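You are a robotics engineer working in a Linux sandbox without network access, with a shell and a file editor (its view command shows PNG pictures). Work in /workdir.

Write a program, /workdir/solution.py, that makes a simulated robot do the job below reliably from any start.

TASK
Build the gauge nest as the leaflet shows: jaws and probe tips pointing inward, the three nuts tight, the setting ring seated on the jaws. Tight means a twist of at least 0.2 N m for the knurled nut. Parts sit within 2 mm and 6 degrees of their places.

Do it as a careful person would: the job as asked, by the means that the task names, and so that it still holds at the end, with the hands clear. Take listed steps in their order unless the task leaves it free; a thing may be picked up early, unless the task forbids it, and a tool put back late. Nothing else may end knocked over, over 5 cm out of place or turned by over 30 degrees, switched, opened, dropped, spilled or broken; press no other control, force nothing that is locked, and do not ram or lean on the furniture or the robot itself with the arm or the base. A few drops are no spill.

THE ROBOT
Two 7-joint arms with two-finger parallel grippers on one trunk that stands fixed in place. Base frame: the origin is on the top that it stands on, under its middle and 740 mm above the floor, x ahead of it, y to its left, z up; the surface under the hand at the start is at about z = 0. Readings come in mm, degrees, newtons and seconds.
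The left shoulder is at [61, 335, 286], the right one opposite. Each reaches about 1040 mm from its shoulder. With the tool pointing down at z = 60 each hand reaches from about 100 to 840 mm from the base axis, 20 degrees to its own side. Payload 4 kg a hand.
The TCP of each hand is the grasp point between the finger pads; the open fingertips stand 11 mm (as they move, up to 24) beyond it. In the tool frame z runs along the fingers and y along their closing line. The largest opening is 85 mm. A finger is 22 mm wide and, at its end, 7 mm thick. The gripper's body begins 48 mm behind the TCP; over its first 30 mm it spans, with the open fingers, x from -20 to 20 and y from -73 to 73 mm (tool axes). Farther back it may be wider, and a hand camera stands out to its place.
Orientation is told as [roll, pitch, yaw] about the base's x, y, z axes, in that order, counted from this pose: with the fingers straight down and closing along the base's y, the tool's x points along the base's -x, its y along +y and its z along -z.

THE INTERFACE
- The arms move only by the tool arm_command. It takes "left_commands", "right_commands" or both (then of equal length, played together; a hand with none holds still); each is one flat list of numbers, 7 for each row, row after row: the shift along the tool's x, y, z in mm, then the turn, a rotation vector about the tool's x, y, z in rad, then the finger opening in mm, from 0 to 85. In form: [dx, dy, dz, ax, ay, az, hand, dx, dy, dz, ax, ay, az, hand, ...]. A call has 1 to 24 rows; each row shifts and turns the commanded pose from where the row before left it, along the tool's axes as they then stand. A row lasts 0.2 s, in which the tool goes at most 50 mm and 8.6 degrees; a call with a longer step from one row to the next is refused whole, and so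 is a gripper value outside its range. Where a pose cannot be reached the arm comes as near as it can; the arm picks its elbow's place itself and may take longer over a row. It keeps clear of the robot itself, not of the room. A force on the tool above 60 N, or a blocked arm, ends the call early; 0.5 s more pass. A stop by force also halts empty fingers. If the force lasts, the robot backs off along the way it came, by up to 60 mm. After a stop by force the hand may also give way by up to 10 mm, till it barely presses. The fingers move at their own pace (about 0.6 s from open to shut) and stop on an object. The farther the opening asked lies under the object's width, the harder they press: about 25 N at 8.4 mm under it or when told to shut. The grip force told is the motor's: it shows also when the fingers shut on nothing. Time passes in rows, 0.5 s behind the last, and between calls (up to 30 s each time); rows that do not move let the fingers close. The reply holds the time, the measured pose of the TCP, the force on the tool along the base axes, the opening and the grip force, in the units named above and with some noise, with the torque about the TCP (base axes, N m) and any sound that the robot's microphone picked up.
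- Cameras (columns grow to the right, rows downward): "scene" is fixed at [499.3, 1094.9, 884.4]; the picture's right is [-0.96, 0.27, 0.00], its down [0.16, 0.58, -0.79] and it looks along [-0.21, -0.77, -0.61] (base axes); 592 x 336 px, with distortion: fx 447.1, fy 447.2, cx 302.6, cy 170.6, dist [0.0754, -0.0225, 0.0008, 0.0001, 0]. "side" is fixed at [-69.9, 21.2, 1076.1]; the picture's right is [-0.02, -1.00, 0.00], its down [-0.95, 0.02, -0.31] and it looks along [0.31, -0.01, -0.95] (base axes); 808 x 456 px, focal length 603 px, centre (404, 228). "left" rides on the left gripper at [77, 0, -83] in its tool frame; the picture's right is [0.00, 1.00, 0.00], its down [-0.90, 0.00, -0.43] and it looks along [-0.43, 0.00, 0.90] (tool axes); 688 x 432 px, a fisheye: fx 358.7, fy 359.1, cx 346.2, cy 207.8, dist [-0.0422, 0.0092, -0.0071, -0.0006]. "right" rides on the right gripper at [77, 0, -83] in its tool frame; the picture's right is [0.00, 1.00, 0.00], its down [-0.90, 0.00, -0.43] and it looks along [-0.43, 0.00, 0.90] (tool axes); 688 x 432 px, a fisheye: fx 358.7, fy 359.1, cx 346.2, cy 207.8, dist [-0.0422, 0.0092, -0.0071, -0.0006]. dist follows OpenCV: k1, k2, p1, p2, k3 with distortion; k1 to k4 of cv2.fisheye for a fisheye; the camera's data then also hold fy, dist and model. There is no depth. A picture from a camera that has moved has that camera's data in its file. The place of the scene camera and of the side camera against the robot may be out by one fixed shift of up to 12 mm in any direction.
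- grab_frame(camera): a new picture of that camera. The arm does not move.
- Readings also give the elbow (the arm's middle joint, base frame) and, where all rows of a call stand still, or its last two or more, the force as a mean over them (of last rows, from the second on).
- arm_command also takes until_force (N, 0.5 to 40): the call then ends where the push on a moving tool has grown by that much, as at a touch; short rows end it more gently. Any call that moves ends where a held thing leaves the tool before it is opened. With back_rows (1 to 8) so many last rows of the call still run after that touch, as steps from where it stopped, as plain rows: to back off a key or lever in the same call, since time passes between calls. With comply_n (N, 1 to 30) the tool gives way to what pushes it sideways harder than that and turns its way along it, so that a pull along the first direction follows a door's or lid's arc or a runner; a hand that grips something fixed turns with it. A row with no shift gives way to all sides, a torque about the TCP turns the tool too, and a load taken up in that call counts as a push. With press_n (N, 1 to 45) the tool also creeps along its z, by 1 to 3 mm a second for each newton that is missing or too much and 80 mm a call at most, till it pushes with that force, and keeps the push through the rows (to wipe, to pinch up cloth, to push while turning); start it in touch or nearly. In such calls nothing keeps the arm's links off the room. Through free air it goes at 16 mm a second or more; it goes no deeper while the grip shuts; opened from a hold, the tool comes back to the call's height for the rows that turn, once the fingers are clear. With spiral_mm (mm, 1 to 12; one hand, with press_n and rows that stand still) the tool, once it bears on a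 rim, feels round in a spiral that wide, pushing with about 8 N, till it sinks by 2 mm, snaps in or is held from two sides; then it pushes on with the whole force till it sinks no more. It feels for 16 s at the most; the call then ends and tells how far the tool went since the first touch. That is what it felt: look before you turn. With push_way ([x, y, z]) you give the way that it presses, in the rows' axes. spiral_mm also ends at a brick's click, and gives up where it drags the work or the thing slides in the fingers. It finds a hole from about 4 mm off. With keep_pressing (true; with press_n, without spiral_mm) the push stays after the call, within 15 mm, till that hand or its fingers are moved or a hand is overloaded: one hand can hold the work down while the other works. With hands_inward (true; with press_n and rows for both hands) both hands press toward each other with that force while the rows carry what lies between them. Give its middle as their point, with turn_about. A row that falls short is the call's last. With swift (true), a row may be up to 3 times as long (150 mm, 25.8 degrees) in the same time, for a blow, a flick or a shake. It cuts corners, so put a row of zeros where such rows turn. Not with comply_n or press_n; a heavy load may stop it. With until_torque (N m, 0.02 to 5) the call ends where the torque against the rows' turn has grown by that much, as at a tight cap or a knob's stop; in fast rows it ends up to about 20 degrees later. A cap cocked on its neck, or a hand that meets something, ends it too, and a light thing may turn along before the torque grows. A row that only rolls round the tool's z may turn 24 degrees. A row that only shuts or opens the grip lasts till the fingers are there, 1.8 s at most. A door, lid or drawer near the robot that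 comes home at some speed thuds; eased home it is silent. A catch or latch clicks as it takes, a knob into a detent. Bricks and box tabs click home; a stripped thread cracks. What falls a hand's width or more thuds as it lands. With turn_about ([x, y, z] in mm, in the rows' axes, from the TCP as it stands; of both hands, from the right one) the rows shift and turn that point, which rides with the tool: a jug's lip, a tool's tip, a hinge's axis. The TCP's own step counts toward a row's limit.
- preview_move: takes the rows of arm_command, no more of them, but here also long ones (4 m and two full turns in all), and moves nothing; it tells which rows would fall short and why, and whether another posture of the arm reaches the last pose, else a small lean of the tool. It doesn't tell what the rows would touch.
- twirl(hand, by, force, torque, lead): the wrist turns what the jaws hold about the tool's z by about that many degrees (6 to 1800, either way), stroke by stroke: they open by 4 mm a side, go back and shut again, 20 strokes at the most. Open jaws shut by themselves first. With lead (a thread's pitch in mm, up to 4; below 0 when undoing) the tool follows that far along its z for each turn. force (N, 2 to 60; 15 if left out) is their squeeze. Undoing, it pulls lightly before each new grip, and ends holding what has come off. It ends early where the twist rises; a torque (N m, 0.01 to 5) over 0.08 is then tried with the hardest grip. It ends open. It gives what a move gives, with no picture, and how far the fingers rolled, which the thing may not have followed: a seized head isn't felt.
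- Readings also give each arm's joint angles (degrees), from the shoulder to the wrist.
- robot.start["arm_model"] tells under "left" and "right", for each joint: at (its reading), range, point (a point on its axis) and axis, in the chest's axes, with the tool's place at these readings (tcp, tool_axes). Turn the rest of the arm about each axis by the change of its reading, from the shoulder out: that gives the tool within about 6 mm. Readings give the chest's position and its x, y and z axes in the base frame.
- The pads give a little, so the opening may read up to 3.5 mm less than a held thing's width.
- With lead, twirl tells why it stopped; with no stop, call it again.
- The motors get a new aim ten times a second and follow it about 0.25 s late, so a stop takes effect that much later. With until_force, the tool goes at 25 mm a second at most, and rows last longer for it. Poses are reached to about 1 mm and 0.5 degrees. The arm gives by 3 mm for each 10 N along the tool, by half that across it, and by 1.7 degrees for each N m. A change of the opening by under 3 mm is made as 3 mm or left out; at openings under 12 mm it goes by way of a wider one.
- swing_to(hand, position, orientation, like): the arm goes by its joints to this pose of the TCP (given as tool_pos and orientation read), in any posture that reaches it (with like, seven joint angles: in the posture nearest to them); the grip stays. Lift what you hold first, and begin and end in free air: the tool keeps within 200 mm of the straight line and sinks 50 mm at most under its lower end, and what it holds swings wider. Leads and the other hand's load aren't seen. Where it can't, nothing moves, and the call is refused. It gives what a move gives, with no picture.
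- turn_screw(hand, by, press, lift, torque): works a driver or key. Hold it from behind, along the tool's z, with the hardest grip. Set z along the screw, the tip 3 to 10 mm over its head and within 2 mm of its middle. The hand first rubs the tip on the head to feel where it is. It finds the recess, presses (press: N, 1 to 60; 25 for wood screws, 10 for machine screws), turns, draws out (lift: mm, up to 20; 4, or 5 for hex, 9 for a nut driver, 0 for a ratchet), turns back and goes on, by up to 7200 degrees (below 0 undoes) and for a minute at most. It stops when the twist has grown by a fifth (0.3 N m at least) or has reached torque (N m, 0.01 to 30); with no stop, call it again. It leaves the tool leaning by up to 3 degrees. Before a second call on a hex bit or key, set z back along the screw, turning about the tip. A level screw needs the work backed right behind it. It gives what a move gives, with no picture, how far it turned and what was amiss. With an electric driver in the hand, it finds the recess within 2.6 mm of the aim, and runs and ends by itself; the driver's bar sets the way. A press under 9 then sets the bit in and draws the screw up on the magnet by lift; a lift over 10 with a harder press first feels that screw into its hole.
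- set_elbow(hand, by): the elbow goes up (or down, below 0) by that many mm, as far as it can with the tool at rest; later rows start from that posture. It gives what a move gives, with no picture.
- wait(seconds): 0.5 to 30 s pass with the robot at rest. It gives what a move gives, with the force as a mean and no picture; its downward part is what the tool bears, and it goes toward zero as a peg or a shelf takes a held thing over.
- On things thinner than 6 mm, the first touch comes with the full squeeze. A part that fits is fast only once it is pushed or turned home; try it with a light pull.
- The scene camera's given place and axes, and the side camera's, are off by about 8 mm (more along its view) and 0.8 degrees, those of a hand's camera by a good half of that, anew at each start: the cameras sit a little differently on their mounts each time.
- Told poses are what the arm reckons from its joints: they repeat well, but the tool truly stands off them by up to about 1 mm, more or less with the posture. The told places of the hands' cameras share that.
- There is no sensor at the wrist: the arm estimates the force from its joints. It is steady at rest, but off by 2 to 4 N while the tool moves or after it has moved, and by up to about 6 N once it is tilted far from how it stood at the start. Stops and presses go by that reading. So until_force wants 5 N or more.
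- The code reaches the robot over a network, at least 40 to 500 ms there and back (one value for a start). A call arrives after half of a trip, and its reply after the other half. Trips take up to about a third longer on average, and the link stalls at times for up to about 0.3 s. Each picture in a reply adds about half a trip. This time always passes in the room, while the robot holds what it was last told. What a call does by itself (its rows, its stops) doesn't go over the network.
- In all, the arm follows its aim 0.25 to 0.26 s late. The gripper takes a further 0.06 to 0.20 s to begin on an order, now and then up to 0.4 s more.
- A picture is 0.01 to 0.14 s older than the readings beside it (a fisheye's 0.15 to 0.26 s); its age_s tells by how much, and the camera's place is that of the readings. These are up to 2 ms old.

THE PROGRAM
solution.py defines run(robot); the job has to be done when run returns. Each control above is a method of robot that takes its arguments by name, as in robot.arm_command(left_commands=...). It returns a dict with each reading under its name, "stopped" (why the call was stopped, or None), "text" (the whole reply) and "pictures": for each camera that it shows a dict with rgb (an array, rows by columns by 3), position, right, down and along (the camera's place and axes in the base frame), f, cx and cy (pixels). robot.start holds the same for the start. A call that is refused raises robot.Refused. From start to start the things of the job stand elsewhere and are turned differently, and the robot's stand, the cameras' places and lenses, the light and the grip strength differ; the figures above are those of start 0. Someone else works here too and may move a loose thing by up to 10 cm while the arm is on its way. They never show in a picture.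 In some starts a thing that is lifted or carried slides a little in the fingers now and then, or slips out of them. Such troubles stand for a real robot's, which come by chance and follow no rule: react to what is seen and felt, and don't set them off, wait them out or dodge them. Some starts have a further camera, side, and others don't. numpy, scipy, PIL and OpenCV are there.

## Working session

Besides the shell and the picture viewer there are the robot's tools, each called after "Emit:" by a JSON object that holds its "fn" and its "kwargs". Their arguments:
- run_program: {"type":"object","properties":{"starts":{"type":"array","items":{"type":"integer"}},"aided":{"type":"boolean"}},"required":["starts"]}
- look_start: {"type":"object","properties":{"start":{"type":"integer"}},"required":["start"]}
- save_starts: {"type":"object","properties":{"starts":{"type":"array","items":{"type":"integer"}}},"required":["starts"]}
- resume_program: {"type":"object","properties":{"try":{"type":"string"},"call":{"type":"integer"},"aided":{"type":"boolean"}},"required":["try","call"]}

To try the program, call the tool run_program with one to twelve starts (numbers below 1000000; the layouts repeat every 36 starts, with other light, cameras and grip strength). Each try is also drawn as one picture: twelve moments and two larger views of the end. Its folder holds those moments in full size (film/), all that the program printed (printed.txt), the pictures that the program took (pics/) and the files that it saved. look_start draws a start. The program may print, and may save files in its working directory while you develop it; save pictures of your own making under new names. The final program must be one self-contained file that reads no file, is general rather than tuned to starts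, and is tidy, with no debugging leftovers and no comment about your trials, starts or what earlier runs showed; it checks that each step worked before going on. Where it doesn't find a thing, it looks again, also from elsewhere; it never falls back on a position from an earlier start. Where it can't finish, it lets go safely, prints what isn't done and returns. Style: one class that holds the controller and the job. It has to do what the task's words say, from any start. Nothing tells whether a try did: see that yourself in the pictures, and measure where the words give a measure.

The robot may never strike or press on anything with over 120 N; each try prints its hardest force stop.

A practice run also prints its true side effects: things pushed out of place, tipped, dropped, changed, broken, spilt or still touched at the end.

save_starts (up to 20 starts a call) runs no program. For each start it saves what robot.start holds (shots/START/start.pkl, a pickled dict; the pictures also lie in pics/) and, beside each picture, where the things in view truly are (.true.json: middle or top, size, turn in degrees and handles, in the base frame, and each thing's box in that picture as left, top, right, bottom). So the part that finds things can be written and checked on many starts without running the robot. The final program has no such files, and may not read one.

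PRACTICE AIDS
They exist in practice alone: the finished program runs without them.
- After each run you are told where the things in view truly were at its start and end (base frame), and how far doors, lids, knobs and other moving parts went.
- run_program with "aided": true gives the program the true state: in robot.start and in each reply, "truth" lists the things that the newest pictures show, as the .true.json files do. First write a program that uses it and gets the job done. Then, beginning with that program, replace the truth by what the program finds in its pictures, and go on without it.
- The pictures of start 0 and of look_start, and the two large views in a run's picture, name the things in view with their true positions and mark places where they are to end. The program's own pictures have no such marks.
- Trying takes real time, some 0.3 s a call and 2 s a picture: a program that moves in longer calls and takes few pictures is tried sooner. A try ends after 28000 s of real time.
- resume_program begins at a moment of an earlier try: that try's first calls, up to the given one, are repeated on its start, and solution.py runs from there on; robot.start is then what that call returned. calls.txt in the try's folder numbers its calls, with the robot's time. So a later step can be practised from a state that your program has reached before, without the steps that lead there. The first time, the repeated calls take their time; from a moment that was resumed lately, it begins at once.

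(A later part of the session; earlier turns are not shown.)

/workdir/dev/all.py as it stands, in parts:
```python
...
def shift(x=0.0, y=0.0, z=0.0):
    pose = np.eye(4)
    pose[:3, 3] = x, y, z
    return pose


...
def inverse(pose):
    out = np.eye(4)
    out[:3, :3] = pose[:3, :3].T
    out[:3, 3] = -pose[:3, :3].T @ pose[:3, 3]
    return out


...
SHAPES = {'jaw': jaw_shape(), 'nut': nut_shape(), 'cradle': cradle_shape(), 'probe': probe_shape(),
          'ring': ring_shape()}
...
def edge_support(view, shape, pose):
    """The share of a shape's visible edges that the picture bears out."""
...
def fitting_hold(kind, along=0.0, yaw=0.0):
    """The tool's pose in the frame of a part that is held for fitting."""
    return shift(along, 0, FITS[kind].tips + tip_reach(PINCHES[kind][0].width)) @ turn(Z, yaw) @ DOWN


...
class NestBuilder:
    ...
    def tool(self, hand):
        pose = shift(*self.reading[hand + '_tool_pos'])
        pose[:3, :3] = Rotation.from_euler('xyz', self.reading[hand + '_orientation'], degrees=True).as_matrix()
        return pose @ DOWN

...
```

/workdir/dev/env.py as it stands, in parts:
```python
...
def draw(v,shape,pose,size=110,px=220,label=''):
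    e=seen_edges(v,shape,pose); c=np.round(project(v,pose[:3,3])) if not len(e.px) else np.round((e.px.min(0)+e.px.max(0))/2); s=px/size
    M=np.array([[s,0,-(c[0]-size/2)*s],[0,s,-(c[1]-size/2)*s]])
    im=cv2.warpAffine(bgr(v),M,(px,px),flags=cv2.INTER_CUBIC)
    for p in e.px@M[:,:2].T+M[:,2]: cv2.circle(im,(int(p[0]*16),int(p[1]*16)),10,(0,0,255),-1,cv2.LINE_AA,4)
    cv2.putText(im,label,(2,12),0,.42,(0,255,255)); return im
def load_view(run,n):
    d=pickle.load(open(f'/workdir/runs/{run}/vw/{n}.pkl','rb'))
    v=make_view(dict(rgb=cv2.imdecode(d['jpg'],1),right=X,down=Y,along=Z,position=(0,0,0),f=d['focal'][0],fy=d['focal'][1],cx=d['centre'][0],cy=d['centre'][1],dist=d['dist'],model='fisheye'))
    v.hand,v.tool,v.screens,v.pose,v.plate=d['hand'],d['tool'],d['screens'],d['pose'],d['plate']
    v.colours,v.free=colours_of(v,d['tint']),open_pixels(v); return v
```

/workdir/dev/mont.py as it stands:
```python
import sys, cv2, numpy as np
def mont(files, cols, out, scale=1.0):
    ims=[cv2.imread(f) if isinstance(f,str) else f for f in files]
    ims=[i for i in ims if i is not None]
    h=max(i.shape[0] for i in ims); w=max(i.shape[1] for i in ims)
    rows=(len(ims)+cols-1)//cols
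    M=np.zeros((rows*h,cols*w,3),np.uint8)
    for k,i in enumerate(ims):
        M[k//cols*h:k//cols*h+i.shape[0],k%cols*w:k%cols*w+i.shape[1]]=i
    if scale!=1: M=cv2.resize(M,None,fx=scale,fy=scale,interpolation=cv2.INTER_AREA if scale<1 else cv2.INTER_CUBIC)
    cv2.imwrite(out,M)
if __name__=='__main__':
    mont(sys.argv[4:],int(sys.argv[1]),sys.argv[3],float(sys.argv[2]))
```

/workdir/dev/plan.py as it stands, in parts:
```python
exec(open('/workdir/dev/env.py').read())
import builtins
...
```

```bash
cd /workdir && for r in 007 008 009; do echo == $r; cut -c1-420 runs/${r}_start0/printed.txt | tail -22; done; sed -n 70,100p dev/h1.py | cut -c1-240
```

```text
== 007
right_joint angles: [82.7, 44.1, 40.5, 102.9, -38.0, 48.7, -143.6]
right_elbow: [103.9, -36.9, 584.8]
chest position: [-0.2, 0.2, 285.7]
chest axes: [[1.0, 0.0, 0.0], [0.0, 1.0, 0.0], [0.0, 0.0, 1.0]]
fingers rolled: 360.0
strokes: 3
twirl t 128.8 pos [306.   56.5  60. ] err [0. 0. 0.] [0. 0. 0.] F [1.4, -0.8, 0.3] M [0.03, 0.2, 0.03] w 38.4 0.0 None
[  82.7   44.1   40.5  102.9  -38.    48.7 -143.6] ['stopped', 'text', 'time', 'chest position', 'chest axes', 'fingers rolled', 'strokes', 'truth', 'pictures']
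.7]
right_contact_force: [1.5, -0.5, 2.0]
right_mean force: [1.57, -0.6, 1.89]
right_wrist_torque: [-0.13, 0.22, 0.05]
right_grip_width: 38.0
right_gripper_force: 0.2
right_joint angles: [80.6, 43.4, 37.1, 102.3, -34.9, 47.8, -146.4]
right_elbow: [113.9, -43.1, 589.0]
chest position: [-0.2, 0.2, 285.7]
chest axes: [[1.0, 0.0, 0.0], [0.0, 1.0, 0.0], [0.0, 0.0, 1.0]]
fingers rolled: 360.0
strokes: 3
twirl t 160.3 pos [307.1  56.9  59.7] err [0. 0. 0.] [0. 0. 0.] F [1.5, -0.5, 2.0] M [-0.13, 0.22, 0.05] w 38.0 0.2 None
[  80.6   43.4   37.1  102.3  -34.9   47.8 -146.4] ['stopped', 'text', 'time', 'chest position', 'chest axes', 'fingers rolled', 'strokes', 'truth', 'pictures']
== 008
['stopped', 'text', 'time', 'left_tool_pos', 'left_orientation', 'left_contact_force', 'left_mean force', 'left_wrist_torque', 'left_grip_width', 'left_gripper_force', 'left_joint angles', 'left_elbow', 'right_tool_pos', 'right_orientation', 'right_contact_force', 'right_mean force', 'right_wrist_torque', 'right_grip_width', 'right_gripper_force', 'right_joint angles', 'right_elbow', 'chest position', 'chest axes', '
161.1 [306.9, 57.0, 59.8] [0.8, 1.3, 59.7] | [270.6  -8.9 143.6] [270.6  -8.9 143.6] [306.9, 57.0, 59.8] [306.9, 57.0, 59.8]
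165.6 [306.9, 57.0, 59.8] [0.8, 1.3, 59.7] | 
166.3 [306.9, 57.0, 59.8] [0.8, 1.3, 59.7] | 
167.1 [306.9, 57.0, 59.8] [0.8, 1.3, 59.7] | [270.6  -8.9 143.6] [270.6  -8.9 143.6] [306.9, 57.0, 59.8] [306.9, 57.0, 59.8]
171.6 [306.9, 57.0, 59.8] [0.8, 1.3, 59.7] | 
172.3 [306.9, 57.0, 59.8] [0.8, 1.3, 59.7] | 
173.1 [306.9, 57.0, 59.8] [0.8, 1.3, 59.7] | [270.6  -8.9 143.6] [270.6  -8.9 143.6] [306.9, 57.0, 59.8] [306.9, 57.0, 59.8]
177.6 [306.9, 57.0, 59.8] [0.8, 1.3, 59.7] | 
178.3 [306.9, 57.0, 59.8] [0.8, 1.3, 59.7] | 
179.1 [306.9, 57.0, 59.8] [0.8, 1.3, 59.7] | [270.6  -8.9 143.6] [270.6  -8.9 143.6] [306.9, 57.0, 59.8] [306.9, 57.0, 59.8]
183.6 [306.9, 57.0, 59.8] [0.8, 1.3, 59.7] | 
184.4 [306.9, 57.0, 59.8] [0.8, 1.3, 59.7] | 
{'stopped': None, 'time': 256.2, 'right_tool_pos': [306.8, 56.2, 59.7], 'right_orientation': [0.6, 1.6, 29.6], 'right_contact_force': [0.8, 0.1, 0.0], 'right_mean force': [0.67, 0.07, 0.0], 'right_wrist_torque': [-0.25, 0.17, 0.07], 'right_grip_width': 38.0, 'right_gripper_force': 0.0, 'right_joint angles': [83.7, 45.1, 43.1, 102.8, -40.7, 50.3, -171.1], 'fingers rolled': 930.0, 'strokes': 6}
[{'name': 'knurled nut', 'centre': [306.0, 56.0, 34.0], 'size': [26.0, 26.0, 14.0], 'yaw': 135.0, 'tilt': 0, 'foot_top_z': [27.0, 41.0]}, {'name': 'knurled nut', 'centre': [163.0, -347.0, 7.0], 'size': [26.0, 26.0, 14.0], 'yaw': -158.0, 'tilt': 0, 'foot_top_z': [0.0, 14.0]}, {'name': 'knurled nut', 'centre': [147.0, -235.0, 7.0], 'size': [26.0, 26.0, 14.0], 'yaw': -50.0, 'tilt': 0, 'foot_top_z': [0.0, 14.0]}]
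{'stopped': None, 'time': 269.1, 'right_tool_pos': [306.7, 56.1, 60.1], 'right_orientation': [0.9, 1.6, 30.8], 'right_contact_force': [2.1, -0.5, 0.6], 'right_mean force': [2.11, -0.58, 0.68], 'right_wrist_torque': [-0.04, 0.25, 0.07], 'right_grip_width': 38.0, 'right_gripper_force': 0.0, 'right_joint angles': [83.3, 44.8, 42.6, 102.9, -40.5, 50.1, -170.0], 'fingers rolled': 60.0, 'strokes': 1}
[{'name': 'knurled nut', 'centre': [306.0, 56.0, 34.0], 'size': [26.0, 26.0, 14.0], 'yaw': 75.0, 'tilt': 0, 'foot_top_z': [27.0, 41.0]}, {'name': 'knurled nut', 'centre': [163.0, -347.0, 7.0], 'size': [26.0, 26.0, 14.0], 'yaw': -158.0, 'tilt': 0, 'foot_top_z': [0.0, 14.0]}, {'name': 'knurled nut', 'centre': [147.0, -235.0, 7.0], 'size': [26.0, 26.0, 14.0], 'yaw': -50.0, 'tilt': 0, 'foot_top_z': [0.0, 14.0]}]
{'stopped': None, 'time': 282.2, 'right_tool_pos': [306.5, 56.0, 60.1], 'right_orientation': [1.0, 1.4, 31.9], 'right_contact_force': [1.3, -0.3, 0.6], 'right_mean force': [1.28, -0.38, 0.67], 'right_wrist_torque': [0.06, 0.3, 0.0], 'right_grip_width': 38.0, 'right_gripper_force': 0.1, 'right_joint angles': [83.2, 44.6, 42.2, 103.1, -40.3, 49.7, -169.1], 'fingers rolled': 60.0, 'strokes': 1}
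[{'name': 'knurled nut', 'centre': [306.0, 56.0, 34.0], 'size': [26.0, 26.0, 14.0], 'yaw': 16.0, 'tilt': 0, 'foot_top_z': [27.0, 41.0]}, {'name': 'knurled nut', 'centre': [163.0, -347.0, 7.0], 'size': [26.0, 26.0, 14.0], 'yaw': -158.0, 'tilt': 0, 'foot_top_z': [0.0, 14.0]}, {'name': 'knurled nut', 'centre': [147.0, -235.0, 7.0], 'size': [26.0, 26.0, 14.0], 'yaw': -50.0, 'tilt': 0, 'foot_top_z': [0.0, 14.0]}]
== 009
{'stopped': 'the twist at the wrist rose to the torque asked for', 'time': 344.8, 'tool_pos': [307.0, 55.6, 60.4], 'orientation': [0.7, -2.0, 134.6], 'contact_force': [0.4, -1.3, 1.9], 'mean force': [0.38, -1.39, 1.82], 'wrist_torque': [0.07, -0.01, 0.09], 'grip_width': 37.5, 'gripper_force': 0.0, 'joint angles': [65.4, 38.9, 14.5, 103.0, -17.2, 40.6, -86.2], 'fingers rolled': 458.0, 'strokes': 6}
[([306.0, 56.0, 33.0], -47.0)]
{'stopped': None, 'time': 353.0, 'tool_pos': [306.9, 56.4, 60.6], 'orientation': [2.2, -0.2, 74.8], 'contact_force': [0.8, -0.6, -0.5], 'mean force': [1.09, -0.91, 0.49], 'wrist_torque': [-0.06, 0.16, 0.13], 'grip_width': 38.4, 'gripper_force': 0.2, 'joint angles': [75.8, 41.4, 30.6, 103.1, -31.6, 45.1, -133.3], 'fingers rolled': 60.0, 'strokes': 1}
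[([306.0, 56.0, 33.0], -47.0)]
{'stopped': 'the grip shut on nothing', 'time': 370.0, 'tool_pos': [308.7, 56.6, 64.2], 'orientation': [2.3, -0.9, 88.6], 'contact_force': [0.4, -0.6, 2.1], 'mean force': [0.95, -0.56, 1.59], 'wrist_torque': [0.03, 0.18, 0.04], 'grip_width': 0.0, 'gripper_force': 20.4, 'joint angles': [73.1, 40.3, 26.9, 102.7, -28.3, 44.4, -122.1], 'fingers rolled': 37.0, 'strokes': 1}
[([306.0, 56.0, 33.0], -47.0)]
{'stopped': None, 'time': 371.2, 'tool_pos': [309.0, 56.8, 64.7], 'orientation': [2.2, -1.0, 88.6], 'contact_force': [1.1, 0.0, 2.8], 'mean force': [0.81, -0.22, 2.24], 'wrist_torque': [-0.03, 0.21, 0.07], 'grip_width': 9.7, 'gripper_force': 0.1, 'joint angles': [73.1, 40.3, 26.9, 102.7, -28.3, 44.5, -122.1], "joints allow a turn about the tool's z of": [80.0, -360.0]}
{'stopped': None, 'time': 372.4, 'tool_pos': [309.2, 57.1, 64.7], 'orientation': [2.2, -1.0, 86.3], 'contact_force': [1.3, -1.0, 4.0], 'mean force': [1.24, -0.93, 3.9], 'wrist_torque': [-0.03, 0.19, 0.08], 'grip_width': 9.9, 'gripper_force': 0.2, 'joint angles': [73.5, 40.3, 27.5, 102.8, -28.9, 44.4, -123.8], "joints allow a turn about the tool's z of": [80.0, -360.0]}
{'stopped': None, 'time': 373.5, 'tool_pos': [309.2, 56.9, 64.7], 'orientation': [2.1, -1.2, 84.0], 'contact_force': [1.3, -0.5, 4.9], 'mean force': [1.23, -0.6, 4.94], 'wrist_torque': [0.2, 0.21, 0.08], 'grip_width': 9.9, 'gripper_force': 0.1, 'joint angles': [73.9, 40.3, 28.1, 103.2, -29.5, 44.2, -125.5], "joints allow a turn about the tool's z of": [80.0, -360.0]}
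{'stopped': None, 'time': 374.7, 'tool_pos': [309.3, 56.7, 64.5], 'orientation': [2.0, -0.9, 81.8], 'contact_force': [-0.5, -1.9, 3.9], 'mean force': [-0.5, -1.99, 4.09], 'wrist_torque': [0.2, -0.01, 0.02], 'grip_width': 9.9, 'gripper_force': 0.0, 'joint angles': [74.4, 40.5, 28.8, 103.0, -29.9, 44.5, -127.5], "joints allow a turn about the tool's z of": [80.0, -360.0]}
{'stopped': None, 'time': 375.8, 'tool_pos': [309.5, 56.9, 64.5], 'orientation': [2.0, -0.9, 79.4], 'contact_force': [-0.1, -1.7, 4.5], 'mean force': [-0.11, -1.71, 4.45], 'wrist_torque': [0.12, -0.06, 0.09], 'grip_width': 9.9, 'gripper_force': 0.0, 'joint angles': [74.8, 40.5, 29.4, 103.2, -30.5, 44.5, -129.4], "joints allow a turn about the tool's z of": [70.0, -360.0]}
[([306.0, 56.0, 33.0], -47.0)]
            except Setback as e:
                print('SETBACK',e); b.held=None; b.grip(h,50); b.move(h,shift(z=60)@b.aim[h])
                T=[t for t in robot.grab_frame(camera=h)['truth'] if NAMES.get(t['name'])==kind]; print(T)
                t=min(T,key=lambda t:np.linalg.norm(t['centre'][:2]-b.aim[h][:2,3])); P=shift(z=t['foot_top_z'][0])@true_pose(t)
    b.release(h,job('jaw',near('jaw',192,165),22,2.5,-2,23,2),36)
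    b.release(h,job('cradle',near('cradle',431,-290),24,2,0,9,2),38)
    b.release(h,job('probe',near('probe',301,-191),14,-5,0,16,2),28)
    job('nut',near('nut',275,3),26,5,0,9,2)
    for by in (360,360):
        b.reading=robot.twirl(hand=h,by=by,lead=1.0,torque=0.35); b.aim[h]=b.tool(h); print(b.reading['text'][-400:]); b.show(h,'twirl'); print(b.joints(h),[k for k in b.reading if not k.startswith(('left','right_'))])
```

```bash
cd /workdir && grep -v -e inspect -e TEXT runs/012_start9/log.txt | cut -c1-170 | sed -n 1,75p; ls runs/012_start9/vw | tr '\n' ' '
```

```text
[5 27s] park left [350. 330. 320.] [ -91.7   -7.4  -80.7  104.5   -7.5   76.9 -167.4]
[18 66s] calibrate right False [0. 0. 0. 0. 0. 0.] [580. 176.   0.] 0.0
[30 95s] calibrate right True [-2.3  2.5 -0.   0.4  0.1  0.3] [ 337.48 -188.25    0.  ] -0.19
[40 137s] STOCK c(386,-323)1.24 c(421,-555)1.03 c(161,-631)1.18 j(467,-256)1.17 j(461,-22)1.09 j(93,-145)1.13 n(315,-310)1.21 n(414,-658)1.25 n(275,-732)1.25 p(435,-420)1
[40 137s] PICK right jaw [461. -22.   0.] tilt 0 w 22 cost 72 seat 2
[41 157s] park left [311. 475. 320.] [ 51.7 -13.   69.1 107.6  12.6  77.4 164. ]
[45 164s]  refine jaw [0.1 0.7 0.  0.  0.  0.2] 1.17 None
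[49 171s]  lifted F [ 1. -0. -0.] Mz -0.13 w 22.0 err [ 0.2 -0.3 -0.1] 
[53 176s]  hold [-0.6  0.1  1.1  0.   0.5  0.2] sup 0.94
[53 176s]  plate [ 0.1 -0.3  0.4 -0.1 -0.1  0.1] sup 0.86
[55 180s]   touch [ 310.5 -235.6   37.8] F [1. 0. 2.] Mz -0.04 w 22.0 err [0. 0. 0.] stopped in row 8 (right hand): the force on the to
[55 180s]  lower True [-0.3  0.1 -0.2  0.1 -0.1  0.2]
[55 180s]  release [ 311. -234.   12.] 2
[59 184s]  sits jaw True [ 0.  -0.6 -0.5 -1.6  0.5  0.3] 1.07 share 1.00
[59 184s] PICK right jaw [ 467. -256.    0.] tilt 0 w 22 cost 57 seat 1
[63 189s]  refine jaw [-1.8 -0.1  0.   0.   0.   0.1] 1.13 None
[67 197s]  lifted F [ 0. -1.  0.] Mz -0.22 w 22.0 err [-0.1 -0.4  0.5] 
[71 207s]  hold [-0.3 -0.1  1.   0.   0.3 -0.1] sup 0.84
[71 207s]  plate [ 0.1  0.1  0.4 -0.1  0.1  0.1] sup 0.93
[73 211s]   touch [ 310.5 -140.7   37.6] F [0. 1. 2.] Mz -0.08 w 22.0 err [0. 0. 0.] stopped in row 8 (right hand): the force on the to
[73 211s]  lower True [-0.4 -0.   0.2  0.2 -0.2 -0.2]
[73 211s]  release [ 311. -143.   12.] 1
[77 215s]  sits jaw True [-0.2 -0.4 -0.7 -0.6  0.   0.7] 1.07 share 1.00
[77 215s] PICK left jaw [  93. -145.    0.] tilt 0 w 22 cost 149 seat 0
[79 231s] park right [ 135. -753.  320.] [-104.4   20.2  -34.7   83.3   11.3   80.1  169.4]
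[89 254s] calibrate left True [-2.6  2.3 -1.  -0.4  0.1 -0.2] [ 337.48 -188.25    0.  ] -0.19
[94 271s]  refine jaw [-1.5 -0.3  0.   0.   0.   0.3] 0.95 None
[98 279s]  lifted F [ 0. -2. -2.] Mz -0.16 w 22.0 err [-0.3 -0.1  0.3] 
[102 284s]  hold [-0.5 -0.5  0.9  0.   0.3  0.2] sup 0.86
[102 284s]  plate [ 0.4  0.4  0.  -0.  -0.   0.3] sup 0.87
[104 288s]   touch [ 391.8 -188.7   38. ] F [-0. -2.  1.] Mz 0.0 w 22.0 err [0. 0. 0.] stopped in row 8 (left hand): the force on the too
[104 288s]  lower True [ 0.1 -0.4 -0.5 -0.  -0.2  0.2]
[104 288s]  release [ 390. -188.   12.] 0
[108 292s]  sits jaw True [ 0.1  0.8  0.4 -0.2  0.9 -0.5] 0.95 share 1.00
[108 292s] PICK left nut [ 315. -310.    0.] tilt 0 w 26 cost 39 seat 2
[112 300s]  refine nut [-0.2  0.4  0.   0.   0.  -0. ] 0.93 None
[116 308s]  lifted F [-0. -2.  0.] Mz -0.08 w 25.6 err [ 0.1  0.5 -0.2] 
[120 313s]  hold [ 2.4  0.5 -2.5  0.  -1.4 -0. ] sup 0.68
[120 313s]  plate [0.2 0.2 0.7 0.  0.1 0.2] sup 0.89
[122 316s]  lower True [ 0.  -0.4  0.3 -0.  -0.1  0. ]
[123 318s]  release [ 306. -243.   33.] 2
[127 322s]  sits nut False [ 0.9  0.4  0.6 -0.1  0.4  0. ] 0.26 share 1.00
[127 322s] SETBACK a nut is not on its seat
[133 333s]  refine nut [ 2.5 -0.1  0.   0.   0.   0. ] 1.03 None
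[133 333s] PICK right nut [ 414. -658.    0.] tilt 0 w 26 cost 123 seat 1
[135 347s] park left [311. 475. 320.] [ 52.3 -13.3  69.5 107.7  13.   77.4 163.9]
[140 354s]  refine nut [ 1.1  1.   0.   0.   0.  -0. ] 1.14 None
[144 362s]  lifted F [0. 0. 1.] Mz -0.15 w 25.6 err [-0.3  0.3 -0.3] 
[148 368s]  hold [ 2.9 -0.  -2.5  0.  -1.  -0. ] sup 0.77
[148 368s]  plate [ 0.5  0.1  1.  -0.1  0.   0.1] sup 0.87
[150 372s]   touch [ 305.  -130.5   64.4] F [-0.  0.  3.] Mz -0.02 w 25.6 err [0. 0. 0.] stopped in row 3 (right hand): the force on the to
[150 372s]  lower True [0.1 0.2 0.2 0.1 0.1 0.2]
[151 373s]  release [ 306. -133.   33.] 1
[155 377s]  sits nut False [-1.4  0.4 -0.7  0.3 -0.4 -0. ] 0.34 share 1.00
[155 377s] SETBACK a nut is not on its seat
[161 389s]  refine nut [-0.7  0.8  0.   0.   0.   0. ] 1.13 None
[161 389s] PICK right nut [340. -91.  12.] tilt 0 w 26 cost 13 seat 0
[165 396s]  refine nut [ 0.5  0.4  0.   0.   0.  -0. ] 1.01 None
[169 404s]  lifted F [-1. -1.  1.] Mz -0.19 w 25.6 err [-0.4  0.3  0.1] 
[173 408s]  hold [-0.  -0.1  1.2 -0.   0.5  0. ] sup 0.78
[173 408s]  plate [-0.3  0.   0.6  0.   0.   0. ] sup 0.81
[175 411s]  lower True [-0.1 -0.2 -0.   0.1  0.1 -0.1]
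[176 412s]  release [ 401. -188.   32.] 0
[180 417s]  sits nut True [ 0.4 -0.7 -1.8 -0.6  0.1 -0. ] 1.24 share 1.00
[184 421s]  plate [-0.1  0.1  0.2  0.   0.   0.1] sup 0.93
[189 433s]   stroke F [-1. -0.  2.] Mz -0.06 w 24.9 err [ 0.1 -0.2 -0.2]  [  62.   43.   59.  122.  -54.   47. -101.]
[193 445s]   stroke F [4. 1. 2.] Mz -0.03 w 25.3 err [ 0.4  0.2 -0.7]  [  63.   44.   60.  122.  -55.   48. -100.]
[197 458s]   stroke F [-0.  1.  1.] Mz -0.03 w 25.6 err [ 0.1  0.  -1.1]  [  63.   44.   60.  121.  -55.   48. -100.]
[201 469s]   stroke F [-0.  1.  3.] Mz -0.02 w 25.6 err [0. 0. 0.] stopped in row 5 (right hand): the torque grew by  [  7.  33. -21. 119.  22.  31.  48.]
[207 480s]   twist F [-1.  1.  2.] Mz 0.02 w 24.9 err [-0.3  0.4 -0.2] 
[209 482s]   twist F [-0.  1.  2.] Mz -0.03 w 35.5 err [-0.4  0.4 -0.3] 
[213 490s]   twist F [ 0. -1.  1.] Mz -0.03 w 24.9 err [-0.2  0.3 -0.3] 
[215 493s]   twist F [ 0. -1.  1.] Mz -0.07 w 35.5 err [-0.2  0.2 -0.3] 
[219 501s]   twist F [ 3. -3.  1.] Mz -0.07 w 24.9 err [ 0.   0.5 -0.2] 
[221 504s]   twist F [ 1. -0.  1.] Mz -0.24 w 35.5 err [-0.9  1.1 -0.3] 
1003.pkl 102.pkl 108.pkl 112.pkl 12.pkl 120.pkl 127.pkl 130.pkl 133.pkl 140.pkl 148.pkl 15.pkl 155.pkl 158.pkl 161.pkl 165.pkl 173.pkl 18.pkl 180.pkl 184.pkl 21.pkl 24.pkl 27.pkl 30.pkl 33.pkl 331.pkl 36.pkl 40.pkl 45.pkl 518.pkl 53.pkl 59.pkl 63.pkl 71.pkl 765.pkl 77.pkl 8.pkl 83.pkl 86.pkl 877.pkl 881.pkl 886.pkl 89.pkl 899.pkl 907.pkl 914.pkl 917.pkl 920.pkl 924.pkl 937.pkl 94.pkl 941.pkl 945.pkl 949.pkl 957.pkl 964.pkl 967.pkl 970.pkl 974.pkl 978.pkl 986.pkl 993.pkl 996.pkl 999.pkl 
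```

```bash
cd /workdir && cat > dev/q.py <<'EOF'
exec(open('/workdir/dev/env.py').read())
ims=[]
for n in (120,148,173):
    v=load_view('012_start9',n); H=fitting_hold('nut')
    for d in ((0,0,1.0),(2.5,0,-2.5)):
        P=v.tool@inverse(H)@shift(*d)
        ims.append(draw(v,SHAPES['nut'],P,110,330,f'{n} {d} {edge_support(v,SHAPES["nut"],P):.2f}'))
cv2.imwrite('v/a.png',np.vstack([np.hstack(ims[0::2]),np.hstack(ims[1::2])]))
EOF
python3 dev/q.py
```

```text
(no output)
```

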